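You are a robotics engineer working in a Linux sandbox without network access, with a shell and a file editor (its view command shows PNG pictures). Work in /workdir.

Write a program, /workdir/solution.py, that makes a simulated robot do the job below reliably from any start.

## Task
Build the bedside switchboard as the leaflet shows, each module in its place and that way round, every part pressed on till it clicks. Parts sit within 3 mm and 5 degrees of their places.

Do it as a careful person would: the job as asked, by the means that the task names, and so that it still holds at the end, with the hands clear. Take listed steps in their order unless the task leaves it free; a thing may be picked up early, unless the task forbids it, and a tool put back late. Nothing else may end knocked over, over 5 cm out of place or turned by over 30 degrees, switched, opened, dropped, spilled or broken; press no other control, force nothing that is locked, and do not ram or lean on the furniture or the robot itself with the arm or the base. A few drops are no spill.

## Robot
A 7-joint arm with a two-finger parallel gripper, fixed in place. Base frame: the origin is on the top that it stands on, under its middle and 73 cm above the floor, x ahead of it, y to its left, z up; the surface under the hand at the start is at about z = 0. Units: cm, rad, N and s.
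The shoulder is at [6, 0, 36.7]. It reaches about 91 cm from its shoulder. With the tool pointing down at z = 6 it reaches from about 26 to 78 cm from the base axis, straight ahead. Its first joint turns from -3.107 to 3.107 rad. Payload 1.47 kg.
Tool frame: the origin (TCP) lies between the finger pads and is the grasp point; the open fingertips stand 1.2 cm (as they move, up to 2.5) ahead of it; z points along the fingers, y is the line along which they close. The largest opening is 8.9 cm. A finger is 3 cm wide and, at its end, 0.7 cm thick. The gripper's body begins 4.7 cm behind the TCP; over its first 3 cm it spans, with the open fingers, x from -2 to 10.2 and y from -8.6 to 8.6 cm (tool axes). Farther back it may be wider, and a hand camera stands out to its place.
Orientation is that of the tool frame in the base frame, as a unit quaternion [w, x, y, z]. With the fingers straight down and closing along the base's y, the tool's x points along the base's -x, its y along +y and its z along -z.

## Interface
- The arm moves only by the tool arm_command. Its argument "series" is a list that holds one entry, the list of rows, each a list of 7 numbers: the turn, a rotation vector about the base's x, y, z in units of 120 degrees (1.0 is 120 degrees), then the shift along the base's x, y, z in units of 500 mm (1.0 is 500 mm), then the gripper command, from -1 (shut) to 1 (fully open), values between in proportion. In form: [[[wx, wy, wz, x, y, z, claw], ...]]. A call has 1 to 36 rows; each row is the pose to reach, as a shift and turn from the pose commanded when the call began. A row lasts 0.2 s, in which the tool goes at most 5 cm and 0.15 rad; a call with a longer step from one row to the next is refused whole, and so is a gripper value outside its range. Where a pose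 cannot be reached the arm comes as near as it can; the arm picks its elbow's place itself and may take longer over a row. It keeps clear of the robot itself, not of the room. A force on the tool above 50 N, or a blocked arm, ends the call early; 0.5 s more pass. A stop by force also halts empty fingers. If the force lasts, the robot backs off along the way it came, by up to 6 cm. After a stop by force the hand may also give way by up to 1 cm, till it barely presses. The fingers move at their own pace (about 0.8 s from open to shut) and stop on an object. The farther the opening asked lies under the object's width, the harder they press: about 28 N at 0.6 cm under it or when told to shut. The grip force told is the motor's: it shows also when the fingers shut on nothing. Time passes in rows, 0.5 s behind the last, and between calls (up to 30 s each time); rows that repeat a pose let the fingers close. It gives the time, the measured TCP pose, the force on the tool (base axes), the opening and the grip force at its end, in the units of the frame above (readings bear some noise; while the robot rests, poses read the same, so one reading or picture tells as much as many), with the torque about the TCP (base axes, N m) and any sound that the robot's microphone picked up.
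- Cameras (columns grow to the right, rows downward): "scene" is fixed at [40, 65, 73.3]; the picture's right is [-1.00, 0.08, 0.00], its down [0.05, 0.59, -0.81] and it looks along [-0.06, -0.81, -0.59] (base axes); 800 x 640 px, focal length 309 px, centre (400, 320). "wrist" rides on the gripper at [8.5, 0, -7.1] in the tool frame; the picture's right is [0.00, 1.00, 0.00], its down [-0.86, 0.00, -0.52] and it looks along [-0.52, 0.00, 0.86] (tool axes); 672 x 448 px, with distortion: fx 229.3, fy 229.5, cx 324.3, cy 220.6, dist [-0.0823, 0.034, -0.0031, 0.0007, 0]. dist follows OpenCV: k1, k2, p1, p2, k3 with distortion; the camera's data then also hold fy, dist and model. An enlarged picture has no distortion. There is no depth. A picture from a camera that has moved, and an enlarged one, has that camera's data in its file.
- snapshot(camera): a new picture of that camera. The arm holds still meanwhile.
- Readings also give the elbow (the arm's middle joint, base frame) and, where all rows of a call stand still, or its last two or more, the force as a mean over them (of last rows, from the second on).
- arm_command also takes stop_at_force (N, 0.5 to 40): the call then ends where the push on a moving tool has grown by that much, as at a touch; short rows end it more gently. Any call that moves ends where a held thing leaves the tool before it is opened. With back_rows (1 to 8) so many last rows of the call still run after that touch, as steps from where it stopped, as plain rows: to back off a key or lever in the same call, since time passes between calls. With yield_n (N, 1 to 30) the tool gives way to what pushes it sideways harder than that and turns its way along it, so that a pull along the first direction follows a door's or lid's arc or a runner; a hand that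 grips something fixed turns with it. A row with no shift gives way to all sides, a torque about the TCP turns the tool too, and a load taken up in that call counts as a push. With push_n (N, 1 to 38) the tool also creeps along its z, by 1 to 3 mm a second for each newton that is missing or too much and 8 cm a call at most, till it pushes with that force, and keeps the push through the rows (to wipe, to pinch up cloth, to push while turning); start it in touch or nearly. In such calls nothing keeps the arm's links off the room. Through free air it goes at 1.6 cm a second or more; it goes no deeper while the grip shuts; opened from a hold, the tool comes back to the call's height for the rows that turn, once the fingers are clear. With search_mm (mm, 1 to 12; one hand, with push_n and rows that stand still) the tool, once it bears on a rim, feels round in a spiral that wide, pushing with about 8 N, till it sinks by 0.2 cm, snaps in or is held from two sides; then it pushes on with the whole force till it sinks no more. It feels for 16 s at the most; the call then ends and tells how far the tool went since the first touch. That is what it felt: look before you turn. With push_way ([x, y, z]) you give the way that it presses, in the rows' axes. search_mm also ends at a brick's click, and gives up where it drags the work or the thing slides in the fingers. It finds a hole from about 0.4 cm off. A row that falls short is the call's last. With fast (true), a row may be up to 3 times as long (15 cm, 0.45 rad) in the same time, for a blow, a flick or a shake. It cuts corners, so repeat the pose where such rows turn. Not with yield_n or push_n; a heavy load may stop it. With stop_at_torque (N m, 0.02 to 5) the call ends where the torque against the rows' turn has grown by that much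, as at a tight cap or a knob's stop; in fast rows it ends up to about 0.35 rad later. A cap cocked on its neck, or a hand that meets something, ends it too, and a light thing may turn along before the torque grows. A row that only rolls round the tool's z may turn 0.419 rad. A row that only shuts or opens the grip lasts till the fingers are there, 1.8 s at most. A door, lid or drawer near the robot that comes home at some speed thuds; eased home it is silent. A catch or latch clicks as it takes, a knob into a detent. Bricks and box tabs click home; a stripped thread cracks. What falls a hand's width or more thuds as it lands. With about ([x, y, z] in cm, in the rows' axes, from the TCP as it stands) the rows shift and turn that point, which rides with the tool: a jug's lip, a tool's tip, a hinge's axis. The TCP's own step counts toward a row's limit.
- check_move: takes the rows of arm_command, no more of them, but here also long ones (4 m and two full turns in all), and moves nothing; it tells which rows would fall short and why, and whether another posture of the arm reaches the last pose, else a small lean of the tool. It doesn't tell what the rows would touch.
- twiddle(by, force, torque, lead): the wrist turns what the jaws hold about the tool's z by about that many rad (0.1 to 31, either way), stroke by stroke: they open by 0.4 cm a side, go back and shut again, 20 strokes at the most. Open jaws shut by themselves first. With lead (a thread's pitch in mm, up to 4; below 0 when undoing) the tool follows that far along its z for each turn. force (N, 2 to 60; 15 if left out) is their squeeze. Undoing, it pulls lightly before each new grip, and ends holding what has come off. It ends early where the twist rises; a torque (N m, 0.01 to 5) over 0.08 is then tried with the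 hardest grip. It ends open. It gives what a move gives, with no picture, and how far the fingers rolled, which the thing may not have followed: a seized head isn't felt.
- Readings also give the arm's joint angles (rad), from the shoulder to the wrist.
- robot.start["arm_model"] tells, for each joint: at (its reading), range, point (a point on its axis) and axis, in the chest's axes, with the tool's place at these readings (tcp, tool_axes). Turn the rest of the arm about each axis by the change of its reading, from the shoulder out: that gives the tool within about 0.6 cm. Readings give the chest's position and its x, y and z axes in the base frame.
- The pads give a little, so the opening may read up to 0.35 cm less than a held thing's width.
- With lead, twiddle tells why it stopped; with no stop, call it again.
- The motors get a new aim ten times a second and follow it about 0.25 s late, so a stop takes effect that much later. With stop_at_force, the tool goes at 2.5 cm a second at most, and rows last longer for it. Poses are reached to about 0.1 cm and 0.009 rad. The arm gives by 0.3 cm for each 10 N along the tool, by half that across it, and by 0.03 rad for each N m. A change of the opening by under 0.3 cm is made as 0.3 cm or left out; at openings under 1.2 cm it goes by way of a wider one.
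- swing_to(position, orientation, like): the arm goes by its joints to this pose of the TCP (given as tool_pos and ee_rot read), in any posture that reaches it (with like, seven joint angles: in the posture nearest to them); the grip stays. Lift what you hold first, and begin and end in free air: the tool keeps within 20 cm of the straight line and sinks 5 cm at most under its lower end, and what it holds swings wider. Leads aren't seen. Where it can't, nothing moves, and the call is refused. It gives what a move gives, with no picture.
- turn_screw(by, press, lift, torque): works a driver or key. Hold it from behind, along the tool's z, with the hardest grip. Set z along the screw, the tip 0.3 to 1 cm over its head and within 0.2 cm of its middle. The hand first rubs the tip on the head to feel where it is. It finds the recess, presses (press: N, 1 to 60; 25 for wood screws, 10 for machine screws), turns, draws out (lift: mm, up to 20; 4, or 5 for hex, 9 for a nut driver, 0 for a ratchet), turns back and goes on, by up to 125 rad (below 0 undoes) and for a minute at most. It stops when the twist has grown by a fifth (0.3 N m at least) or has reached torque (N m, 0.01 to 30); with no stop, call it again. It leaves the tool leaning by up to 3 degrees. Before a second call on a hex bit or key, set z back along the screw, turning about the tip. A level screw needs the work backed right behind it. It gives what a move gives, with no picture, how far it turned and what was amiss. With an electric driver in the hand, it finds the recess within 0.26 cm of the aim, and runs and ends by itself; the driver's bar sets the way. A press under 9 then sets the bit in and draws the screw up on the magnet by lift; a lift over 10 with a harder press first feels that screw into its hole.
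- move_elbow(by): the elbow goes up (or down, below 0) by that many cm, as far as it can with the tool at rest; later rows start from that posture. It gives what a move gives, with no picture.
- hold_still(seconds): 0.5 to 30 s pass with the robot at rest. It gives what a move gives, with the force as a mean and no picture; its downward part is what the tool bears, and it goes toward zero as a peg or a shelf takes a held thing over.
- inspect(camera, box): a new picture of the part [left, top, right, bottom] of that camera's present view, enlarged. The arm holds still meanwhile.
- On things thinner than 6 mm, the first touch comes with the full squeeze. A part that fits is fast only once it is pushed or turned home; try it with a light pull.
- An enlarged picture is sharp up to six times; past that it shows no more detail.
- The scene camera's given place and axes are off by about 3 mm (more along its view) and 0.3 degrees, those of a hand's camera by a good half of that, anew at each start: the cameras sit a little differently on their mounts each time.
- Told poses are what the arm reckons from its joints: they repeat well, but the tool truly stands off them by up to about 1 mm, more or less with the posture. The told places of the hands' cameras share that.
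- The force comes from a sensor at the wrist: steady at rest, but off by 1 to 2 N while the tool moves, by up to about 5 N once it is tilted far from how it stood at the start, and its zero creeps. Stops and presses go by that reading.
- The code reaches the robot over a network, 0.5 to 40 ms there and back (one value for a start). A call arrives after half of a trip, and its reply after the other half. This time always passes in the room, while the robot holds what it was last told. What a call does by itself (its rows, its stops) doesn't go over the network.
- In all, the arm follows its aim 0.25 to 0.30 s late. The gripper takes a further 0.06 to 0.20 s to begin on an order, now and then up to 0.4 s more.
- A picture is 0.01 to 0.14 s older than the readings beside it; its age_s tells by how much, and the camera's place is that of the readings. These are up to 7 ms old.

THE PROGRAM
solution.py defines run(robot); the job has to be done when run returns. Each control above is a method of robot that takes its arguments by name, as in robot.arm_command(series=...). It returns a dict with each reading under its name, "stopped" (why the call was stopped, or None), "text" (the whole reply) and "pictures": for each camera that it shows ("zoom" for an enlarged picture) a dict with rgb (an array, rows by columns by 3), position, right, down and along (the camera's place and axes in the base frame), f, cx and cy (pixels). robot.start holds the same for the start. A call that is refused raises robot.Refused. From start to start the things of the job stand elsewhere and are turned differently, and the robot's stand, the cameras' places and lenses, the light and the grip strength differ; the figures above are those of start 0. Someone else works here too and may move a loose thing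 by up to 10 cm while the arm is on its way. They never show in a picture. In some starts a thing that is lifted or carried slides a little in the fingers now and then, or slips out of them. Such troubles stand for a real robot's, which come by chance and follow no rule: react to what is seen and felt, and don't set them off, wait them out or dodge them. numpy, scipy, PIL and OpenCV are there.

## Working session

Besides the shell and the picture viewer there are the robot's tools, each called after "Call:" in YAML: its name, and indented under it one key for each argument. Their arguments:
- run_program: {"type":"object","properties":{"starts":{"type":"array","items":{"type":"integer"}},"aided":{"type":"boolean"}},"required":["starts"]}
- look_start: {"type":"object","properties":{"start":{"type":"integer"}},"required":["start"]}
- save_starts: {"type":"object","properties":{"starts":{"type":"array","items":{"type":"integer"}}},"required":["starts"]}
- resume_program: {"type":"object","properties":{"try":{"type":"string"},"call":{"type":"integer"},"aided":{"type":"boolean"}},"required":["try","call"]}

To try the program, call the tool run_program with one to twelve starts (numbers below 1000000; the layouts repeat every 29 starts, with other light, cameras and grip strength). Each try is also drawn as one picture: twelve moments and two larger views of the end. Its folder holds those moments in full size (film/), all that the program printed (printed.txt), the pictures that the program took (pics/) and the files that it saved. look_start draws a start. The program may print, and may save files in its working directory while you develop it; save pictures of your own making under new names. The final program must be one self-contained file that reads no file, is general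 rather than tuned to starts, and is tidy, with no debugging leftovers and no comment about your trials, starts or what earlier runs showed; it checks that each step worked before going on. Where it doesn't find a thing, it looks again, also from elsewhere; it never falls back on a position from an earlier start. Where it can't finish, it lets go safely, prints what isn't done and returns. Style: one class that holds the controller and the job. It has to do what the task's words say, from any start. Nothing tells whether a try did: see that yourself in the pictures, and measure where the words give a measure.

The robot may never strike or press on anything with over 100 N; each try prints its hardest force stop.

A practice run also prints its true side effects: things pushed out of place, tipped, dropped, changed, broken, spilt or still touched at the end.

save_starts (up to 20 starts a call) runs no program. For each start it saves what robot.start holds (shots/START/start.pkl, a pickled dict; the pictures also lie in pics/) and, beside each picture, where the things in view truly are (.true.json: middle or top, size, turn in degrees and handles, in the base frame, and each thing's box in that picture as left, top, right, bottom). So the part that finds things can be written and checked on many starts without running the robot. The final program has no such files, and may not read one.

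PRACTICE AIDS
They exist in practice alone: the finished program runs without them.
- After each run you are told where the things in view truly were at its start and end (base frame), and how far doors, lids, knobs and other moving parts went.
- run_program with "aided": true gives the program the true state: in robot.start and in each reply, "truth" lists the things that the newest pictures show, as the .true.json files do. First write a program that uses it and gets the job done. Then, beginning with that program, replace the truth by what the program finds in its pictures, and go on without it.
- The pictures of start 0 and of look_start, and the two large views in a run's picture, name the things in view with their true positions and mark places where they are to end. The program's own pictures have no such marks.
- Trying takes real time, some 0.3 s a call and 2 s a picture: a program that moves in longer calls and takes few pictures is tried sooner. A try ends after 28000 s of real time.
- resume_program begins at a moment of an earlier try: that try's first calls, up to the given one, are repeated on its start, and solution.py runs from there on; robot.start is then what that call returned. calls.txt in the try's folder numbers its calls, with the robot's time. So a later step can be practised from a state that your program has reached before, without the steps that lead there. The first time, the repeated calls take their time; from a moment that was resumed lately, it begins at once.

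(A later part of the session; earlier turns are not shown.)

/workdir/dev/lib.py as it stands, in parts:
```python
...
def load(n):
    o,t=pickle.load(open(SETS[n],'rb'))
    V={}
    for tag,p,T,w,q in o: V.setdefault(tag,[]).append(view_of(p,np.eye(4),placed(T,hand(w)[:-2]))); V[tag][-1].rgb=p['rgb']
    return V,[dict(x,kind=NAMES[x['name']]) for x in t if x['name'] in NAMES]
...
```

```bash
cd /workdir; cat src/25_plan.py
```

```text
# ---------------------------------------------------------------------------------- planning

BACK, LIFT, RAKE = 5.0, 4.5, 7.0


def closing(axis):
    """The turn of a tool that points down a part's z, or along its x, and closes along the given axis of it."""
    return [DOWN @ spin(Z, np.pi / 2), DOWN, spin(X, np.pi / 2)][axis]


def likenesses(part):
    """The poses that a part can't be told from."""
    count = {"knob": 24, "socket": 1, "grid": 1}.get(part.kind, 2)
    return part.pose @ spin(Z, np.arange(count) * 2 * np.pi / count)


@cache
def loose_grips(kind):
    """Ways to hold a small part from any side: for each pair of faces the width, and tool poses and costs by direction."""
    solid = SHAPES[kind].blocks
    if kind == "knob":
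        slabs = [(1, blocks((-0.3, 0.3, -0.94, 0.94, 0, 1.5))[0], 0), (2, blocks((-0.6, 0.6, -0.6, 0.6, 0, 1.5))[0], 0.5)]
    else:
        top = 3.3 if kind in ("dimmer", "fan") else corners(solid)[:, 2].max()
        slabs = [(1, solid[1], 0), (1, solid[0], 0.6), (0, solid[1], 0.2), (2, blocks((-0.8, 0.8, -1.8, 1.8, 0, top))[0], 0.8)]
    across, depth = lattice(np.arange(-8, 9) * 0.25, np.arange(-5, 12) * 0.2).T
    grips = []
    for axis, slab, price in slabs:
        width = 2 * slab[4, axis]
        G = shift(slab[0]) @ closing(axis) @ spin(Y, np.arange(48) * np.pi / 24)[:, None] \
            @ shift(np.column_stack([across, 0 * depth, depth - lead(width)]))

        def covered(block, margin):
            spots = np.insert(lattice(*[np.linspace(-0.92, 0.92, 11)] * 2), axis, 0, 1) * block[4] + block[0]
            spots = carry(inverse(G).astype(np.float32), spots)
            return ((np.abs(spots[..., 0]) < 1.5 + margin) & (spots[..., 2] < lead(width) + margin)).mean(2)

        firm = covered(slab, -0.1) / min(0.85, 0.5 / np.delete(slab[4], axis).prod())
        cost = np.where(firm > 0.35, 3 * np.maximum(1 - firm, 0) ** 2 + 0.1 * np.abs(across) + 0.03 * depth + price, np.inf)
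        for block in solid[solid[:, 0, axis] + solid[:, 4, axis] > slab[0, axis] + slab[4, axis] + 0.05]:
            cost[covered(block, 0.25) > 0] = np.inf
        grips.append((width, np.concatenate([G, G @ spin(Z, np.pi)]), np.concatenate([cost, cost])))
    return grips


def setting_grips(kind):
    """The width held and the tool poses, in a part's frame, with which it is set in its place, and their costs."""
    if kind == "grid":
        width, tips = 4.84, [shift([0, y, 0.5]) @ closing(0) for y in (-3.2, 3.2)]
    elif kind == "cover":
        width, tips = 2.3, [shift([0, 0, 0.9]) @ closing(1)]
    elif kind == "knob":
        width, tips = 1.88, [shift([0, 0, 0.45]) @ closing(1)]
    else:
        width, tips = 4.5, [shift([0 if kind == "socket" else 0.55, 0, 2.5]) @ closing(1)]
    leans = np.array([0, -0.15, 0.15, -0.3, 0.3] if kind in ("grid", "cover") else [0])
    G = (np.array(tips)[:, None] @ spin(Y, leans)).reshape(-1, 4, 4) @ shift(-lead(width) * Z)
    return width, np.concatenate([G, G @ spin(Z, np.pi)]), np.tile(8 * np.abs(leans), 2 * len(tips))


def access(T, width, play, fixed, near):
    """For tool poses at a part of this width: the postures a little way back along the fingers, and the costs.

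    The cost is infinite where the hand can't get there, or can't lift the part.
    """
    q, cost = np.zeros((len(T), 7)), np.where(T[:, 2, 2] < -0.3, 4 * np.maximum(T[:, 2, 2] + 0.6, 0), np.inf)
    for back, shut in ((0, width), (2, None), (BACK, None)):
        some = np.flatnonzero(np.isfinite(cost))
        moving = np.concatenate([fingers(width + play, shut), grown(HAND, 0.3 * (play > 1))])
        for batch in np.array_split(some, len(some) // 1000 + 1):
            gap = hand_clearance(T[batch] @ shift(-back * Z), moving, fixed, 1.2)
            cost[batch] += np.where(gap > 0.1, 0.4 * (1.2 - gap) ** 2, np.inf)
    some = np.flatnonzero(np.isfinite(cost))
    there, price = postures(T[some], fixed, near)
    cost[some] += price
    some, there = some[np.isfinite(price)], there[np.isfinite(price)]
    if len(some):
        for away in (shift(0.5 * LIFT * Z) @ T[some], T[some] @ shift(-BACK * Z)):
            q[some], reached = settle_joints(away, there, 8)
            cost[some[~reached | (np.abs(q[some] - there).max(1) > 0.7) | (arm_clearance(q[some], fixed) < 1.0)]] = np.inf
    return q, cost


def plan_setting(part, place, fixed, near):
    """How to take a part as it stands and set it in its place, or None."""
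    if part.pose[2, 2] < (0.93 if part.kind in ("grid", "cover") else 0.99):
        return None
    width, G, price = setting_grips(part.kind)
    there, far_cost = postures(place @ G, fixed, near)
    poses = likenesses(part)
    for play in (1.4, 0.8):
        q, cost = access((poses[:, None] @ G).reshape(-1, 4, 4), width, play, fixed, near)
        cost += np.tile(price + far_cost, len(poses)) + 0.2 * np.abs(q - np.tile(there, (len(poses), 1))).max(1)
        if np.isfinite(cost.min()):
            i, j = divmod(cost.argmin(), len(G))
            return SimpleNamespace(pose=poses[i], grip=G[j], width=width, play=play, start=q[cost.argmin()], end=there[j])
    return None


def free_spots(site, fixed, origin, count=7):
    """Places with room round them and in easy reach, at which to put a part down, and their costs."""
    cells = lattice(np.arange(-50, 51, 2), np.arange(-30, 15, 2), [0])
    around = ground(cells[:, None] + lattice([-4, 4], [-4, 4], [0]))
    cells[:, 2] = around.max(1)
    points = carry(site, cells)
    things = np.concatenate([STAND, fixed[fixed[:, 4, 0] < 40], placed(site, ROOM[2:])])
    room = distance(points + 1.5 * Z, things).min(1)
    cost = 0.25 * np.maximum(11 - room, 0) + 0.08 * np.maximum(np.abs(np.linalg.norm(points, axis=1) - 47) - 6, 0) \
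        + 0.006 * np.linalg.norm(points - origin, axis=1) + 0.3 * (cells[:, 2] == 0) + 0.06 * np.maximum(cells[:, 0] - 33, 0)
    cost[(around.min(1) < around.max(1)) | (room < 4.5)] = np.inf
    spots, costs = [], []
    for _ in range(count):
        best = cost.argmin()
        spots.append(points[best])
        costs.append(cost[best])
        cost[np.linalg.norm(points - points[best], axis=1) < 5] = np.inf
    return np.array(spots), np.array(costs)


def rests(kind):
    """The turns about its y in which a small part may be let go, with their costs: upright is best, upside down worst."""
    turns = [(0, 0), (np.pi / 2, 4), (-np.pi / 2, 4), (np.pi, 8)]
    if kind == "knob":
        turns += [(s * lean, 3 * lean) for s in (-1, 1) for lean in (0.2, 0.4, 0.6)]
        turns += [(s * (np.pi / 2 + lean), 4 + 3 * lean) for s in (-1, 1) for lean in (0.2, 0.4)]
    return [(shift(-corners(placed(spin(Y, angle), SHAPES[kind].blocks))[:, 2].min() * Z) @ spin(Y, angle), cost)
            for angle, cost in turns]


def headroom(T, width):
    """The height of the hand's lowest corner at the poses T."""
    points = corners(np.concatenate([fingers(width + 1.4, width), grown(HAND, 0.3)])).astype(np.float32)
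    return (T[..., 2, :3].astype(np.float32) @ points.T).min(-1) + T[..., 2, 3]


def ways_to_take(part, play, tries, fixed, near):
    """Grips in which the hand can take a small part, each with a turn in which it can put it down, the best first."""
    poses, ways = likenesses(part)[:12 if part.kind == "knob" else 1], []
    floor = corners(solid_of(part))[:, 2].min()
    for width, G, price in loose_grips(part.kind):
        high = np.array([headroom(pose @ G, width) - floor for pose in poses])
        costs, chosen = [], np.zeros(high.shape, bool)
        for rest, rest_price in rests(part.kind):
            low = np.minimum(high, headroom(rest @ G, width))
            costs.append(np.where(low > 0.16, rest_price * (1 + part.moves) + price + 2 * np.maximum(0.35 - low, 0), np.inf))
            np.put_along_axis(chosen, np.argsort(costs[-1], 2)[..., :4 * tries:4], True, 2)
        i, j, k = np.nonzero(chosen & np.isfinite(costs).any(0))
        q, effort = access(poses[i] @ G[j, k], width, play, fixed, near)
        for (rest, _), cost in zip(rests(part.kind), costs):
            cost = cost[i, j, k] + effort + 1.4 - play
            order = np.argsort(cost)
            for n in order[np.sort(np.unique(j[order], return_index=True)[1])[:4]]:
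                if np.isfinite(cost[n]):
                    ways.append(SimpleNamespace(cost=cost[n], pose=poses[i[n]], grip=G[j[n], k[n]], width=width, play=play,
                                                start=q[n], rest=rest))
    return sorted(ways, key=lambda way: way.cost)


def plan_putting(ways, site, fixed, origin, near):
    """The best of the ways, with a place to put the part from which it can be taken again, or None."""
    points, prices = free_spots(site, fixed, origin)
    stands = (shift(points)[:, None] @ spin(Z, np.arange(12) * np.pi / 6)).reshape(-1, 4, 4)
    again = {lean: np.min([access(stands @ shift(3.2 * Z) @ spin(Y, 0.7 * lean) @ DOWN @ spin(Z, flip), 4.5, 1.4, fixed, near)[1]
                           for flip in (0, np.pi)], 0) for lean in (-1, 0, 1)}
    best = np.inf, None
    for way in ways[:40]:
        if way.cost + prices.min() + 1.5 < best[0]:
            q, cost = access(stands @ way.rest @ way.grip, way.width, 1.4, fixed, way.start)
            lean = 0 if way.rest[2, 2] > 0.7 else np.sign(way.rest[0, 2])
            cost += way.cost + np.repeat(prices, 12) + 0.6 * again[lean]
            if cost.min() < best[0]:
                best, way.goal, way.end = (cost.min(), way), stands[cost.argmin()] @ way.rest, q[cost.argmin()]
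    return best[1]


def plan_turning(part, site, fixed, near):
    """How to take a small part and put it down upright, or else nearer to that, or None."""
    for play, tries in ((1.4, 2), (0.8, 5), (0.8, 30)):
        plan = plan_putting(ways_to_take(part, play, tries, fixed, near), site, fixed, part.pose[:3, 3], near)
        if plan:
            return plan
    return None


def plan_raking(part, site, fixed, near):
    """How to draw a part that can't be gripped into the open with the shut fingers, or None."""
    solid, middle = solid_of(part), at(part.pose, middle_of(part.kind))
    tall = np.concatenate([STAND, fixed[fixed[:, 0, 2] + fixed[:, 4, 2] > 2]])
    about, lean, roll, height = lattice(np.arange(16) * np.pi / 8, [0, 0.3, 0.6, 0.8, 1.0], np.arange(12) * np.pi / 6, [0.3, 0.8]).T
    facing = spin(Z, about) @ spin(Y, lean) @ DOWN @ spin(Z, roll - about)
    rise = corners(solid)[:, 2].min() + height - headroom(facing, 0)
    best = 0, None
    for angle in heading(site) + np.arange(16) * np.pi / 8:
        way = spin(Z, angle)[:3, 0]
        path = shift(np.linspace(0.5, 1, 3)[:, None] * RAKE * way + 0.4 * Z)
        gain = min(distance(middle + RAKE * way, tall).min(), 12) - distance(middle, tall).min() + 1 \
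            + 0.3 * (abs(np.linalg.norm(middle) - 47) - abs(np.linalg.norm(middle + RAKE * way) - 47))
        if gain > best[0] and hand_clearance(path, solid, fixed).min() > 0:
            T = shift(middle * [1, 1, 0] + rise[:, None] * Z - lead(0) * facing[:, :3, 2] * [1, 1, 0]) @ facing
            behind = np.arange(1.5, 6, 0.25)[:, None] * way
            clear = [clearance(shift(-step) @ T, fingers(0)[[0, 1, 5, 6]], solid, 1) > 0.3 for step in behind]
            T = shift(-behind[np.argmax(clear, 0)]) @ T
            q, cost = access(T, 0, 0, np.concatenate([fixed, solid]), near)
            for share in (0.5, 1):
                some = np.isfinite(cost)
                cost[some] += access(shift(share * RAKE * way) @ T[some], 0, 0, fixed, near)[1]
            if np.isfinite(cost.min()):
                best = gain, SimpleNamespace(begin=T[cost.argmin()], start=q[cost.argmin()], way=RAKE * way)
    return best[1]
```

```bash
cd /workdir; cat src/30_robot.py; cat dev/t_mock.py; cat dev/lib.py
```

```text
# ---------------------------------------------------------------------------------- the job

STEPS_OF_LEAFLET = [("grid", (0, 0, 0)), *[(kind, (x, y, -0.8)) for kind, (x, y, _) in zip(ORDER, SLOTS)],
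                    ("cover", (0, 0, 0.8)), *[("knob", (x, y, 2.6)) for x, y, _ in SLOTS[4:6]]]
PLATES = ("grid", "cover")
WHOLE = (-54, 54, -28, 27)


class Fitter:
    """Drives the arm and builds the switchboard. A step that fails raises RuntimeError."""

    def __init__(self, robot):
        self.robot = robot
        self.held = self.hold = None
        self.read(robot.start)
        self.opening = WIDEST
        self.lens = robot.start["pictures"]["wrist"]
        self.mount = np.eye(4)
        self.room = UNKNOWN_ROOM
        self.site = self.white = self.seat = None
        self.loose, self.built, self.lost_at = [], [], None
        self.steps = list(STEPS_OF_LEAFLET)
        self.searches = 0

    # ---- moving

    def read(self, reply):
        w, x, y, z = reply["ee_rot"]
        self.pose = shift(reply["tool_pos"]) @ turn(Rotation.from_quat([x, y, z, w]).as_rotvec())
        self.joints = np.array(reply["joint angles"])
        self.width = reply["gripper_width"]
        self.reply = reply
        if self.held and "left the tool" in (reply["stopped"] or ""):
            kind, self.held, self.lost_at = self.held.kind, None, self.pose[:3, 3]
            raise RuntimeError(f"the {kind} slipped out of the fingers")

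    def obstacles(self, but=None):
        return np.concatenate([self.room] + [solid_of(part) for part in self.loose + self.built if part is not but])

    def carried(self):
        return np.concatenate([hand(self.width)] + ([placed(self.hold, SHAPES[self.held.kind].blocks)] if self.held else []))

    def glide(self, *goals, opening=None, steps=(3.0, 3.0, 3.0), hold=0, **options):
        """Moves the tool straight through the goals, by such steps a row; tells whether the call was cut short."""
        self.opening = self.opening if opening is None else opening
        path = [self.pose]
        for goal, step in zip(goals, steps):
            start = path[-1]
            way, twist = (goal - start)[:3, 3], rotation_vector(goal @ inverse(start))
            count = int(max(np.linalg.norm(way) / step, np.linalg.norm(twist) / 0.12)) + 1
            for share in np.arange(1, count + 1) / count:
                path.append(turn(share * twist) @ start)
                path[-1][:3, 3] = start[:3, 3] + share * way
        path = np.array(path[1:] + path[-1:] * hold)
        claw = np.full((len(path), 1), np.clip(2 * self.opening / WIDEST - 1, -1, 1))
        rows = np.hstack([rotation_vector(path @ inverse(self.pose)) / np.radians(120), (path - self.pose)[:, :3, 3] / 50, claw])
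        try:
            self.read(self.robot.arm_command(series=[rows.tolist()], **options))
        except self.robot.Refused as refusal:
            raise RuntimeError(f"a move was refused: {refusal}") from refusal
        return self.reply["stopped"]

    def grip(self, opening):
        if abs(opening - self.opening) > 0.1 or abs(opening - self.width) > 0.3:
            self.glide(self.pose, opening=opening)

    def push(self, force, rows=3, **options):
        """Presses straight down on the spot; tells whether something clicked."""
        self.glide(hold=rows, push_n=force, push_way=[0, 0, -1], **options)
        return self.clicked()

    def clicked(self):
        return any(sound in self.reply["text"].partition("heard:")[2] for sound in ("snap", "click"))

    def swing(self, goal, splits=3):
        """One swing by the joints, cut up where the tool would stray far from the straight line."""
        T = arm(sweep(self.joints, goal))[0]
        path = T[:, :3, 3]
        strays = np.linalg.norm(path - np.linspace(path[0], path[-1], len(path)), axis=1).max() > 17
        sinks = path[:, 2].min() < path[[0, -1], 2].min() - 4
        if not (splits and (strays or sinks)):
            x, y, z, w = Rotation.from_matrix(T[-1, :3, :3]).as_quat().tolist()
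            try:
                self.read(self.robot.swing_to(position=path[-1].tolist(), orientation=[w, x, y, z], like=goal.tolist()))
            except self.robot.Refused as refusal:
                if not splits:
                    raise RuntimeError(f"the arm finds no way: {refusal}") from refusal
            else:
                if self.reply["stopped"]:
                    raise RuntimeError(self.reply["stopped"])
                return
        self.swing((self.joints + goal) / 2, splits - 1)
        self.swing(goal, splits - 1)

    def travel(self, goal):
        stops = route(self.joints, goal, self.carried(), self.obstacles())
        if stops is None:
            raise RuntimeError("no clear way")
        for stop in stops:
            self.swing(stop)

    def hover(self, T, near):
        q, reached = settle_joints(T[None], near[None])
        if not reached[0]:
            raise RuntimeError("out of reach")
        self.travel(q[0])

    def withdraw(self):
        """Takes the hand out from among the things: straight up with a load, else back along the fingers."""
        up = shift(np.linspace(1, LIFT, 4)[:, None] * Z) @ self.pose
        if self.held and hand_clearance(up, hand(self.width), self.obstacles()).min() > 0.2:
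            self.glide(up[-1], steps=[1.2])
        else:
            first = shift((0.8 if self.held else 0.1) * Z) @ self.pose
            self.glide(first, first @ shift(-BACK * Z), steps=[1.2, 1.7])

    # ---- looking

    def look(self, target, side, far):
        """Puts the camera where it sees the target from as near to the given side as it can, if anywhere."""
        ring, about, roll, rise = lattice([0, 0.2, 0.4, 0.7], np.arange(6) * np.pi / 3, np.arange(12) * np.pi / 6, [0.2, 0.4]).T
        keep = (ring > 0) | (about == 0)
        facing = turn(np.arccos(unit(side)[2]) * unit(np.cross(Z, side))) @ spin(Z, about) @ spin(X, ring)
        camera = shift(target) @ facing @ shift(far * Z) @ DOWN @ spin(Z, roll) @ spin(X, -rise)
        T, fixed = camera @ inverse(CAMERA), self.obstacles()
        keep &= (facing[:, 2, 2] > 0.55) & ~hidden(camera[:, :3, 3], target + Z, STAND)
        keep[keep] = hand_clearance(T[keep], self.carried(), fixed) > 2.5
        q, cost = postures(T[keep], fixed, self.joints)
        cost += (5 * ring + rise)[keep]
        for best in np.argsort(cost)[:5]:
            if np.isfinite(cost[best]) and route(self.joints, q[best], self.carried(), fixed) is not None:
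                self.travel(q[best])
                return True
        return False

    def photo(self, points):
        """An enlarged picture of the hand's camera that takes in the points."""
        lens = self.lens
        rays = carry(inverse(self.pose @ CAMERA), points)
        flat = np.clip(rays[:, :2] / np.maximum(rays[:, 2:], 1), -1.8, 1.8)
        square = np.minimum((flat ** 2).sum(1, keepdims=True), 2)
        pixels = flat * (1 + lens["dist"][0] * square + lens["dist"][1] * square ** 2) * lens["f"] + [lens["cx"], lens["cy"]]
        height, width = lens["rgb"].shape[:2]
        low = np.clip(pixels.min(0), 0, [width - 40, height - 110])
        high = np.clip(pixels.max(0), low + 30, [width, height - 70])
        picture = self.robot.inspect(camera="wrist", box=[int(v) for v in (*low, *high)])["pictures"]["zoom"]
        return view_of(picture, self.mount, placed(self.pose, hand(self.width)[:-2]))

    def screens(self, but=None):
        return grown(np.concatenate([STAND, self.obstacles(but)]), -0.12)

    def find_site(self):
        """Finds the case; the room and the first survey are laid out from it."""
        outward = self.pose[:3, 3] * [1, 1, 0]
        self.glide(shift(-unit(outward) * max(0, np.linalg.norm(outward) - 36)) @ self.pose)
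        views = []
        for x, y in ((38, -4), (35, -30), (35, 25), (42, -15), (42, 10), (28, -40), (28, 40)):
            if self.look(np.array([x, y, 2]), np.array([-0.1, 0, 1]), 46):
                views.append(self.photo(lattice([x - 23, x + 27], [y - 45, y + 45], [2])))
                pose = find_case(views[-1:]) if len(views) < 4 else find_case(views)
                if pose is not None:
                    self.built = [new_part("case", pose)]
                    self.lay_out(pose)
                    return
        raise RuntimeError("the case is not to be seen")

    def lay_out(self, case):
        self.site = shift(case[:3, 3] * [1, 1, 0]) @ spin(Z, heading(case))
        self.room = placed(self.site, ROOM)
        self.seat = self.site @ shift((BOARD_TOP + 4.2) * Z)

    def views_of(self, middle, tiles, sides, far):
        """Pictures of tiles (x0, x1, y0, y1) of the site from several sides, taken well above whatever lies there."""
        views, room = [], self.room
        self.room = np.concatenate([room, placed(self.site, blocks((-60, 60, -35, 30, 0, min(9, self.pose[2, 3] - 4))))])
        try:
            for side in sides:
                if self.look(at(self.site, [*middle, 2]), self.site[:3, :3] @ side, far):
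                    views += [self.photo(carry(self.site, lattice(tile[:2], tile[2:], [2]))) for tile in tiles]
        finally:
            self.room = room
        return views

    def survey(self):
        """Looks the whole table over."""
        self.searches += 1
        sides = carry(spin(Z, 0.5 * np.sin(2 * self.searches - 2)), [[0, 0.1, 1], [-0.7, 0.35, 1], [0, -0.7, 1], [0.7, 0.35, 1]])
        views = [view for x in (0, -34, 34) for view in
                 self.views_of((x, 2), [(x - 18, x + 18, -25, 2), (x - 18, x + 18, 1, 27)], sides, 37)]
        if self.white is None:
            case = self.built[0]
            case.pose = fit(SHAPES["case"], case.pose, views, blocks())[0]
            self.lay_out(case.pose)
            plates = [new_part(kind, find_plate(kind, views, self.site, WHOLE)) for kind in PLATES]
            self.loose = [plate for plate in plates if plate.pose is not None]
            self.mount = calibrate([case] + self.loose, views)
            self.lay_out(case.pose)
            self.white = usual(tones_at(carry(self.site, lattice([-6, -3, 0, 3, 6], [-3, 0, 3], [2])), views, blocks()))
        self.take_stock(views, WHOLE)

    def search(self, place):
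        """Looks over the surroundings of a place."""
        self.searches += 1
        x, y, _ = at(inverse(self.site), place)
        reach = 21 if set(PLATES) & set(self.missing()) else 14
        span = (x - reach, x + reach, y - reach, y + reach)
        sides = carry(spin(Z, self.searches), [[0, 0.1, 1], [-0.7, 0.4, 1], [0, -0.8, 1], [0.7, 0.4, 1]])
        self.take_stock(self.views_of((x, y), [span], sides, 2 * reach), span)

    def missing(self):
        kinds = [kind for kind, _ in self.steps]
        for part in self.loose:
            kinds.remove(part.kind)
        return kinds

    def take_stock(self, views, span):
        """Brings what is known of the loose parts in a span of the site up to date."""
        def inside(part):
            x, y, _ = at(inverse(self.site), part.pose[:3, 3])
            return span[0] < x < span[1] and span[2] < y < span[3]

        self.loose = [part for part in self.loose if not inside(part) or self.confirm(part, views)]
        for kind in set(PLATES) & set(self.missing()):
            pose = find_plate(kind, views, self.site, span, (BOARD_TOP, 0.4, 4.0))
            self.loose += [] if pose is None else [new_part(kind, pose)]
        wanted = ["blank" if kind in NARROW else kind for kind in self.missing() if kind not in PLATES]
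        known = np.concatenate([STAND, placed(self.site, NOT_PARTS)] + [solid_of(part) for part in self.loose + self.built])
        self.loose += find_small(views, self.white, self.site, span, known, wanted) if wanted else []
        for part in filter(inside, self.loose):
            part.pose = rested(part.kind, part.pose, self.site)
            study(part, views, self.screens(part))
        self.name_modules()

    def name_modules(self):
        identify([part for part in self.loose if part.kind in NARROW], [kind for kind, _ in self.steps if kind in NARROW], self.white)

    def confirm(self, part, views):
        """Fits a part anew about where it was; tells whether it is there."""
        form, others, middle = SHAPES[part.kind], self.screens(part), at(part.pose, middle_of(part.kind))
        T, match = fit(form, part.pose, views, others, slack=LEVEL)
        if match < 0.62 and part.kind not in PLATES:
            x, y, yaw = lattice(*[np.arange(-5, 6) * 0.3] * 2, np.arange(-3, 4) * 0.17).T
            poses = shift(middle + np.column_stack([x, y, 0 * x])) @ spin(Z, yaw) @ shift(-middle) @ part.pose
            other = fit(form, poses[rough_match(form, poses, views).argmax()], views, others, slack=LEVEL)
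            T, match = other if other[1] > match + 0.05 else (T, match)
        if match > 0.45:
            part.pose = T @ spin(Z, -heading(inverse(part.pose) @ T)) if part.kind == "knob" else T
        part.match = match
        return match > 0.45

    def views_from_above(self):
        """Two close pictures of the case, with the hand held as it is for setting parts in."""
        q, cost = postures(self.site @ shift(21 * Z) @ DOWN @ spin(Z, np.array([0, np.pi])), self.obstacles(), self.joints)
        views = []
        self.grip(WIDEST)
        for best in np.argsort(cost)[:np.isfinite(cost).sum()]:
            self.travel(q[best])
            views.append(self.photo(carry(self.site, lattice([-11, 11], [-8.5, 8.5], [7]))))
        return views

    def measure_seat(self):
        """Measures where the case stands now: by its rim, or by the grid and the modules in it."""
        views, (case, *inside) = self.views_from_above(), self.built
        part = inside[0] if inside else case
        T, match = fit(SHAPES[part.kind], part.pose, views, grown(np.concatenate([blocks()] + [solid_of(p) for p in inside[1:]]), 0.15),
                       (0.3, 0.2, 0.15, 0.1, 0.1), (0.3, 0.3, 0.1, 0.001, 0.001, 0.05))
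        part.match = match
        if match > 0.4:
            change = T @ inverse(part.pose)
            self.seat = change @ self.seat
            for part in self.built:
                part.pose = change @ part.pose

    # ---- handling

    def pick(self, part, plan):
        """Takes a part up as planned. Tells False if a last look at it calls for a new plan."""
        self.grip(plan.width + plan.play)
        self.travel(plan.start)
        kind, before = part.kind, part.pose
        views = [self.photo(corners(grown(solid_of(part), 1.8)))]
        if not self.confirm(part, views):
            self.loose, self.lost_at = [other for other in self.loose if other is not part], before[:3, 3]
            raise RuntimeError(f"the {kind} is no longer where it was")
        study(part, views, self.screens(part))
        self.name_modules()
        change = inverse(before) @ part.pose
        if part.kind != kind or np.linalg.norm(change[:3, 3]) > 0.7 or np.linalg.norm(rotation_vector(change)) > 0.15:
            return False
        pose = part.pose @ inverse(before) @ plan.pose
        T = pose @ plan.grip
        self.glide(T @ shift(-0.75 * BACK * Z), T, stop_at_force=6)
        if np.linalg.norm((self.pose - T)[:3, 3]) > 0.4:
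            self.lost_at = before[:3, 3]
            raise RuntimeError(f"the fingers met something on the way to the {kind}")
        self.glide(self.pose, opening=plan.width - 0.8)
        if not -0.4 < self.width - plan.width < 0.6:
            self.lost_at = before[:3, 3]
            self.grip(plan.width + plan.play)
            raise RuntimeError(f"the fingers missed the {kind}")
        self.loose = [other for other in self.loose if other is not part]
        self.held, self.hold = part, inverse(self.pose) @ pose
        self.withdraw()
        return True

    def let_go(self, play=1.2):
        part, self.held = self.held, None
        part.pose = self.pose @ self.hold
        self.glide(self.pose, opening=min(self.width + play, WIDEST))
        return part

    def put(self, goal, end):
        """Lowers the held part till it touches the ground in the given pose, and lets it settle there."""
        self.travel(end)
        T = goal @ inverse(self.hold)
        self.glide(shift(1.5 * Z) @ T, shift(0.5 * Z) @ T, shift(-0.35 * Z) @ T, steps=(1, 1, 0.17), stop_at_force=3)
        part = self.let_go()
        self.loose.append(part)
        part.pose, part.moves = settled(part.kind, part.pose, self.site), part.moves + 1
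        self.withdraw()

    def rake(self, part, plan):
        self.grip(0)
        self.travel(plan.start)
        self.lost_at = part.pose[:3, 3] + plan.way
        self.loose = [other for other in self.loose if other is not part]
        if not self.glide(plan.begin, stop_at_force=6):
            self.glide(shift(plan.way) @ plan.begin, steps=[0.35], stop_at_force=8)
        self.withdraw()

    def rearrange(self, part):
        """Brings a small part one move nearer to standing upright in the open; tells whether there is such a move."""
        plan = plan_turning(part, self.site, self.obstacles(part), self.joints)
        if plan:
            if self.pick(part, plan):
                self.put(plan.goal, plan.end)
            return True
        plan = plan_raking(part, self.site, self.obstacles(part), self.joints)
        if plan:
            self.rake(part, plan)
        return plan is not None

    def find(self, kind):
        """The loose part of a kind that is nearest to ready, looking for it if need be."""
        if self.lost_at is not None:
            place, self.lost_at = self.lost_at, None
            self.search(place)
        if all(part.kind != kind for part in self.loose):
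            self.survey()
        parts = [part for part in self.loose if part.kind == kind]
        if not parts:
            raise RuntimeError(f"the {kind} is not to be found")
        return max(parts, key=lambda part: part.pose[2, 2] > 0.99)

    def fetch(self, kind, place):
        """Takes up a part of the kind in a grip that can set it in its place; gives the arm's posture there."""
        for _ in range(8):
            part = self.find(kind)
            plan = plan_setting(part, place, self.obstacles(part), self.joints)
            if plan and self.pick(part, plan):
                return plan.end
            if not plan and (kind in PLATES or not self.rearrange(part)):
                near = [other for other in self.loose if other is not part and other.kind not in PLATES
                        and distance(other.pose[:3, 3], solid_of(part)).min() < 12]
                near.sort(key=lambda other: np.linalg.norm((other.pose - part.pose)[:3, 3]))
                if not any(self.rearrange(other) for other in near):
                    self.lost_at = part.pose[:3, 3]
                    raise RuntimeError(f"the {kind} can't be reached")
        raise RuntimeError(f"the {kind} won't stand upright")

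    # ---- building

    def check_hold(self):
        """Looks at the held part, in case it has slid in the fingers."""
        form, T = SHAPES[self.held.kind], self.pose @ self.hold
        views = [self.photo(corners(grown(placed(T, form.blocks), 0.8)))]
        still = fit(form, T, views, blocks(), (0.2, 0.15, 0.1), (0.05, 0.05, 0.003, 0.001, 0.001, 0.002), self.pose[:3, :3])
        slid = fit(form, T, views, blocks(), (0.7, 0.5, 0.35, 0.25, 0.15, 0.1), (0.5, 0.05, 0.5, 0.002, 0.2, 0.002), self.pose[:3, :3])
        self.holds = T, still, slid
        self.hold = inverse(self.pose) @ (slid if slid[1] > still[1] + 0.12 else still)[0]

    def height_over(self, place):
        return (self.pose @ self.hold - place)[2, 3]

    def set_in(self, kind, place, near):
        """Sets the held part in its place and lets it go; tells whether it clicked."""
        rise, depth = (5.0, 0.0) if kind in PLATES else (2.8, 0.3) if kind == "knob" else (5.5, 0.9)
        self.hover(shift(rise * Z) @ place @ inverse(self.hold), near)
        clicked = False
        for attempt in range(3):
            self.check_hold()
            T = place @ inverse(self.hold)
            self.glide(shift((rise - 0.5) * Z) @ T, shift((depth + 1.5) * Z) @ T, shift(depth * Z) @ T, steps=(1, 1, 0.25), stop_at_force=4)
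            if kind == "cover":
                break
            for _ in range(3):
                high = self.height_over(place) > depth + 0.35
                if kind == "grid" and not high:
                    break
                clicked = self.push(8, search_mm=4 + attempt) if high else self.push(24, 6)
                if clicked or not high:
                    break
            if clicked or self.height_over(place) < depth + 0.35:
                break
            self.glide(shift(rise * Z) @ T)
        else:
            raise RuntimeError(f"the {kind} won't go into its place")
        self.glide(shift(np.clip(0.03 * self.reply["ft_force"][2], 0, 1) * Z) @ self.pose)
        self.let_go(0.8)
        self.glide(shift(3 * Z) @ self.pose)
        return clicked

    def press(self, top):
        """Presses with the shut fingers on a point of the work; tells whether it clicked."""
        T = shift(top + lead(0) * Z) @ spin(Z, heading(self.site)) @ DOWN @ spin(Z, np.array([0, np.pi]))
        q, cost = postures(T, self.obstacles(), self.joints)
        T = T[cost.argmin()]
        self.grip(0)
        self.hover(shift(3 * Z) @ T, q[cost.argmin()])
        self.glide(shift(1.2 * Z) @ T, T, steps=(1, 0.25), stop_at_force=5)
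        clicked = self.clicked() or self.push(36, 8)
        self.glide(shift(4 * Z) @ self.pose)
        return clicked

    def do_step(self):
        kind, spot = self.steps[0]
        if kind in PLATES or len(self.built) == 2:
            self.measure_seat()
        place = self.seat @ shift(spot)
        clicked = self.set_in(kind, place, self.fetch(kind, place))
        self.built.append(new_part(kind, place))
        self.steps.pop(0)
        top = at(place, corners(SHAPES[kind].blocks)[:, 2].max() * Z)
        if not (clicked or self.press(top)):
            print(f"the {kind} was not heard to click")

    def recover(self):
        """Puts down what is held and takes the hand clear."""
        if self.held:
            self.glide(shift(3 * Z) @ self.pose)
            way = SimpleNamespace(cost=0, rest=rests(self.held.kind)[0][0], grip=inverse(self.hold), width=self.width, start=self.joints)
            plan = plan_putting([way], self.site, self.obstacles(), self.pose[:3, 3], self.joints)
            self.put(plan.goal, plan.end)
        elif hand_clearance(self.pose, hand(self.width), self.obstacles())[0] < 1.2:
            self.withdraw()

    def work(self):
        self.find_site()
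        self.survey()
        failures = 0
        for _ in range(60):
            if not self.steps or failures > 6:
                break
            try:
                self.do_step()
                failures = 0
            except RuntimeError as trouble:
                print(trouble)
                failures += 1
                self.recover()
        self.glide(shift(8 * Z) @ self.pose)
        print("not done: " + ", ".join(kind for kind, _ in self.steps) if self.steps else "the switchboard is built")


def run(robot):
    Fitter(robot).work()
from lib import *
import lib
R=pickle.load(open('world.pkl','rb'))
class Mock:
    class Refused(Exception): pass
    def __init__(s,n):
        s.start=pickle.load(open(f'/workdir/shots/{n}/start.pkl','rb')); s.q=np.array([0,-.5,0,2.6,0,1,0.]); s.t=0; s.n=0; s.w=8.88; s.worst=9
        s.start.update(s.rep())
    def rep(s,**k):
        T=arm(s.q[None])[0][0]; x,y,z,w=Rotation.from_matrix(T[:3,:3]).as_quat(); s.n+=1
        return {**dict(tool_pos=T[:3,3],ee_rot=[w,x,y,z],gripper_width=s.w,stopped=None,time=s.t,text='',ft_force=[0,0,0]),'joint angles':s.q,**k}
    def swing_to(s,position,orientation,like):
        s.t+=1+np.abs(s.q-like).max(); s.q=np.array(like); return s.rep()
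    def arm_command(s,series,**k):
        rows=np.array(series[0]); assert 1<=len(rows)<=36,len(rows)
        r=rows[-1]; T=arm(s.q[None])[0][0]; N=turn(r[:3]*np.radians(120))@T; N[:3,3]=T[:3,3]+r[3:6]*50; q,ok=settle_joints(N[None],s.q[None]); s.q=q[0]
        if not ok[0]: print('   unreachable glide',sys._getframe(2).f_code.co_name,N[:3,3],s.q)
        o=(r[6]+1)*4.44; s.t+=.5+max(.2*len(rows),np.linalg.norm(r[3:6])*20*('stop_at_force' in k))
        s.w=o+.8 if sys._getframe(2).f_code.co_name=='pick' and 'stop_at_force' not in k or s.f.held else o
        return s.rep(text='heard: snap' if 'push_n' in k else '')
lib.study=lambda *a:None
for n in [int(a) for a in sys.argv[1:]] or sorted(R):
    site,parts,F=R[n]; m=Mock(n); t0=time.time()
    class D(Fitter):
        def find_site(s): s.built=[parts[0]]; s.lay_out(parts[0].pose)
        def survey(s):
            if s.white is None:
                s.white=np.zeros(3); s.loose=parts[1:]+F; s.all=list(s.loose)
                for f in s.loose: f.pose=rested(f.kind,f.pose,site); f.moves=0
        def search(s,p): s.views_of(at(inverse(site),p)[:2],[],[[0,.1,1],[-.7,.4,1]],28)
        def rake(s,p,plan): super().rake(p,plan); p.pose=shift(.9*plan.way)@p.pose; s.loose.append(p); print('  raked')
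        def travel(s,g):
            try: super().travel(g)
            except RuntimeError:
                e=np.array([s.joints,g]); T=arm(e)[0]; print('NOWAY',sys._getframe(1).f_code.co_name,s.steps[0][0],e,T[:,:3,3],T[:,:3,2],hand_clearance(T,s.carried(),s.obstacles()),arm_clearance(e,s.obstacles())); pickle.dump((e,s.carried(),s.obstacles()),open(f'/tmp/nw{n}.pkl','wb')); raise
        def put(s,g,e):
            if len(sys.argv)==2: print('   put',s.held.kind,at(inverse(site),g[:3,3]),g[2,2].round(2),np.linalg.norm(g[:2,3]).round())
            super().put(g,e)
        def photo(s,p): return None
        def confirm(s,p,v): return True
        def name_modules(s): pass
        def check_hold(s): pass
        def measure_seat(s): s.views_from_above()
    m.f=f=D(m); f.work(); print(n,'calls',m.n,'sim',round(m.t),'cpu',round(time.time()-t0))
import glob,pickle,time,sys
for _f in sorted(glob.glob('/workdir/src/[0-9]*.py')): exec(compile(open(_f).read(),_f,'exec'))
np.set_printoptions(suppress=True,precision=2,linewidth=200)
NAMES={'surface case':'case','grid frame':'grid','cover plate':'cover','indicator module':'indicator','white switch module':'switch','dimmer module':'dimmer','fan regulator module':'fan','three-pin module':'socket','red switch module':'red','charger module':'charger','blank module':'blank','small knob':'knob'}
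SETS={int(f.split('start')[1].split('/')[0]):f for f in glob.glob('/workdir/runs/01[24]*/survey.pkl')}
def load(n):
    o,t=pickle.load(open(SETS[n],'rb'))
    V={}
    for tag,p,T,w,q in o: V.setdefault(tag,[]).append(view_of(p,np.eye(4),placed(T,hand(w)[:-2]))); V[tag][-1].rgb=p['rgb']
    return V,[dict(x,kind=NAMES[x['name']]) for x in t if x['name'] in NAMES]
def mont(ims,c,w,name):
    ims=[cv2.resize(i,(w,w*i.shape[0]//i.shape[1]),interpolation=cv2.INTER_AREA) for i in ims]
    for k in range(-len(ims)%c): ims.append(ims[0]*0)
    cv2.imwrite(name,np.vstack([np.hstack(ims[i:i+c]) for i in range(0,len(ims),c)]))
def draw(view,things,im=None):
    im=(255*(view.rgb[:,:,::-1]/255)**.7).astype(np.uint8).copy() if im is None else im
    for kind,T in things:
        p=edges_in_view(SHAPES[kind],T,view,blocks())[0]
        for u in project(view,p)[0]: cv2.circle(im,(int(u[0]*8),int(u[1]*8)),9,(0,255,0),-1,16,3)
    return im

def setup(n):
    V,truth=load(n); M,parts=pickle.load(open('/workdir/dev/big.pkl','rb'))[n]; C=parts[0].pose; site=shift([*C[:2,3],0])@spin(Z,heading(C))
    for vs in V.values():
        for v in vs: v.pose=v.told@M
    white=usual(tones_at(carry(site,lattice([-6,-3,0,3,6],[-3,0,3],[2])),V['survey'],blocks()))
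    known=np.concatenate([STAND,placed(site,np.concatenate([ROOM[-1:],blocks((-10,10,-7.5,7.5,1.7,6.5),(-53,-33,21,36,0,3))]))]+[solid_of(p) for p in parts[1:]])
    return V,truth,site,white,known
```

```bash
cd /workdir; ls runs shots start0/pics
```

```text
runs:
002_start1
003_start1
004_start1
005_start1
006_start2
007_start2
008_start2
009_start2
010_start2
011_start10
011_start3
011_start4
011_start5
011_start6
011_start7
012_start10
012_start16
012_start3
012_start7
013_start1
014_start0
014_start12
014_start13
014_start19
014_start4
014_start5
014_start8
014_start9

shots:
0
1
10
11
12
13
14
15
16
17
18
19
2
3
4
5
6
7
8
9

start0/pics:
000_scene.json
000_scene.png
000_wrist.json
000_wrist.png
```

View /workdir/start0/pics/000_scene.png

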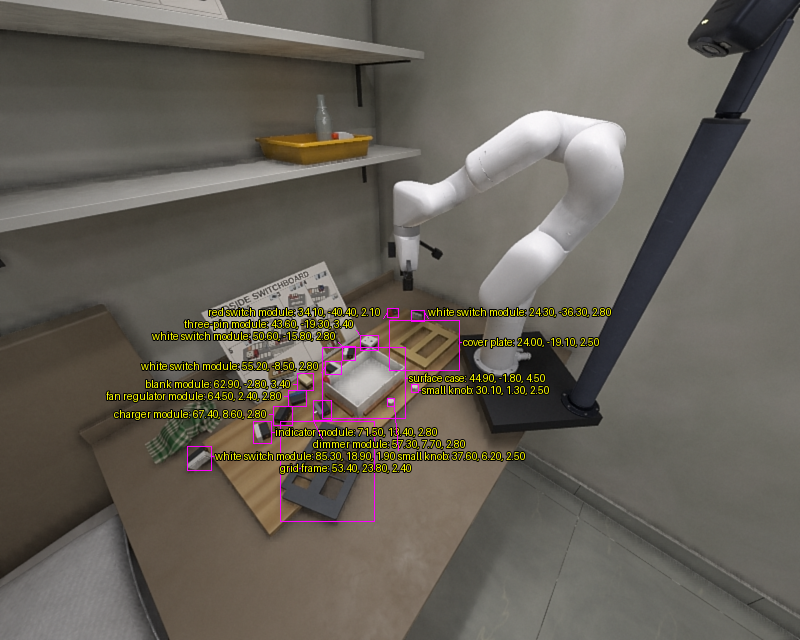

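```bash
cd /workdir; cat dev/collect_tail.py; ls runs/014_start0 runs/014_start0/pics | head -30; head -20 runs/014_start0/calls.txt | cut -c1-200; python3 -c "
import json;d=json.load(open('shots/0/pics/000_scene.true.json'));print(json.dumps(d)[:1500])"
```

```text
import pickle
def run(robot):
    f=Fitter(robot); out=[]; truth={}
    raw=robot.inspect
    def insp(**k):
        r=raw(**k); f.last=r; return r
    log=[]
    def sw(**k):
        a=f.joints
        try: r=robot.swing_to(**k); log.append((a,np.array(k['like']),np.array(r['joint angles']))); return r
        except robot.Refused as e: log.append((a,np.array(k['like']),None)); raise
    class R:
        Refused=robot.Refused; inspect=staticmethod(insp); swing_to=staticmethod(sw); arm_command=staticmethod(robot.arm_command)
    f.robot=R
    def shot(tag,pts):
        p=f.photo(pts); out.append((tag,p,f.pose,f.width,f.joints))
        for t in f.last.get('truth',[]):
            if 'size' in t: truth[(t['name'],tuple(np.round(t['centre'],0)))]=t
    def go(*a):
        try: f.look(*a); return True
        except RuntimeError as e: print('look failed',a,e); return False
    out_=f.pose[:3,3]*[1,1,0]; f.glide(shift(-unit(out_)*max(0,np.linalg.norm(out_)-36))@f.pose)
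    go(np.array([38.,0,2]),np.array([-0.1,0,1]),46)
    shot('over',lattice([15,65],[-50,50],[2]))
    for t in robot.start['truth']:
        if 'size' in t: truth[(t['name'],tuple(np.round(t['centre'],0)))]=t
    def get(n): return [t for t in truth.values() if t['name']==n]
    if get('surface case'): c=get('surface case')[0]; S=shift([*c['centre'][:2],0])@spin(Z,np.radians(c['yaw']))
    else: c=get('cover plate')[0]; S=shift([*c['centre'][:2],0])@spin(Z,np.radians(c['yaw']))@shift([-27,2.5,0])
    f.room=np.concatenate([placed(S,ROOM),placed(S,blocks((-55,55,-30,30,0,8)))])
    R3=S[:3,:3]
    for x in (0,-34,34):
        for side in ([0,0.1,1],[-.7,.35,1],[0,-.7,1],[.7,.35,1]):
            if go(at(S,[x,2,2]),R3@np.array(side,float),37):
                for y in (-11,14): shot('survey',carry(S,lattice([x-18,x+18],[y-13,y+13],[2])))
    print('survey done',f.reply['time'])
    if go(at(S,[0,26,13]),R3@np.array([0,-1,.9]),35): shot('leaflet',carry(S,[[-21,19,0],[21,19,0],[-21,23,8],[21,23,8]])); shot('leaflet',carry(S,[[-21,19,0],[21,19,0],[-21,33,27],[21,33,27]]))
    for t in get('indicator module')+[k for k in get('small knob') if k['tilt']>10]:
        P=np.array(t['centre'],float)
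        for a in (0,2.1,4.2):
            if go(P,np.array([np.cos(a),np.sin(a),1.1]),22): shot(t['name'],P+lattice([-3,3],[-3,3],[-2,2]))
    rng=np.random.default_rng(int(abs(S[0,3]*100)))
    for k in range(8):
        try:
            q=np.array([rng.uniform(-.5,.5),rng.uniform(-.7,0),0,rng.uniform(2.2,2.9),rng.uniform(-3,3),rng.uniform(-1,.6),rng.uniform(-3,3)])
            T=arm(q[None])[0]
            if T[0,2,2]<0 and hand_clearance(T,hand(8.9),f.room,6)[0]>4 and arm_clearance(q[None],f.room)[0]>4: f.travel(q)
        except RuntimeError as e: pass
    pickle.dump(log,open('log.pkl','wb'))
    pickle.dump((out,list(truth.values())),open('survey.pkl','wb'))
    print(len(out),len(truth),f.reply['time'])
runs/014_start0:
calls.txt
film
film.png
log.pkl
pics
printed.txt
solution.py
survey.pkl

runs/014_start0/pics:
000_scene.json
000_scene.png
000_wrist.json
000_wrist.png
003_zoom.json
003_zoom.png
005_zoom.json
005_zoom.png
006_zoom.json
006_zoom.png
009_zoom.json
009_zoom.png
010_zoom.json
010_zoom.png
012_zoom.json
012_zoom.png
013_zoom.json
013_zoom.png
016_zoom.json
1 0.8 s arm_command
2 2.9 s swing_to
3 3.0 s inspect
4 4.5 s swing_to
5 4.5 s inspect
6 4.5 s inspect
7 6.5 s swing_to
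8 6.5 s inspect
9 6.5 s inspect
10 9.3 s swing_to
11 9.3 s inspect
12 9.3 s inspect
13 11.8 s swing_to
14 11.8 s inspect
15 11.8 s inspect
16 13.7 s swing_to
17 13.8 s inspect
18 13.8 s inspect
19 15.3 s swing_to
20 15.4 s inspect
{"time_s": 0.0, "things": [{"name": "grid frame", "centre": [53.4, 23.8, 2.4], "size": [20.0, 15.0, 1.4], "yaw": -114.0, "tilt": 0, "foot_top_z": [1.7, 3.1], "box": [280, 421, 374, 521]}, {"name": "indicator module", "centre": [71.5, 13.4, 2.8], "size": [2.2, 4.5, 3.5], "yaw": -153.0, "tilt": 87, "foot_top_z": [1.6, 4.0], "box": [253, 421, 271, 443]}, {"name": "white switch module", "centre": [85.3, 18.9, 1.9], "size": [2.2, 4.5, 3.6], "yaw": 37.0, "tilt": 92, "foot_top_z": [0.0, 3.9], "box": [187, 446, 211, 470]}, {"name": "white switch module", "centre": [50.6, -15.8, 2.8], "size": [2.2, 4.5, 3.6], "yaw": 173.0, "tilt": 87, "foot_top_z": [1.6, 4.0], "box": [342, 346, 355, 360]}, {"name": "white switch module", "centre": [24.3, -36.3, 2.8], "size": [2.2, 4.5, 3.6], "yaw": -126.0, "tilt": 87, "foot_top_z": [1.6, 4.0], "box": [411, 310, 424, 321]}, {"name": "white switch module", "centre": [55.2, -8.5, 2.8], "size": [2.2, 4.5, 3.6], "yaw": 48.0, "tilt": 87, "foot_top_z": [1.6, 4.0], "box": [325, 361, 341, 374]}, {"name": "dimmer module", "centre": [57.3, 7.7, 2.8], "size": [2.2, 4.5, 4.3], "yaw": -149.0, "tilt": 87, "foot_top_z": [1.6, 4.0], "box": [313, 400, 331, 420]}, {"name": "fan regulator module", "centre": [64.5, 2.4, 2.8], "size": [2.2, 4.5, 4.3], "yaw": 109.0, "tilt": 87, "foot_top_z": [1.6, 4.0], "box": [288, 390, 306, 406]}, {"name": "three-pin module", "centre": [43.6, -19.3, 3.4], "size": [4.5, 4.5, 3.3], "yaw": 54.0, "tilt": 0, "foot_top_z": [1.7, 5.0], "box": [3
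```

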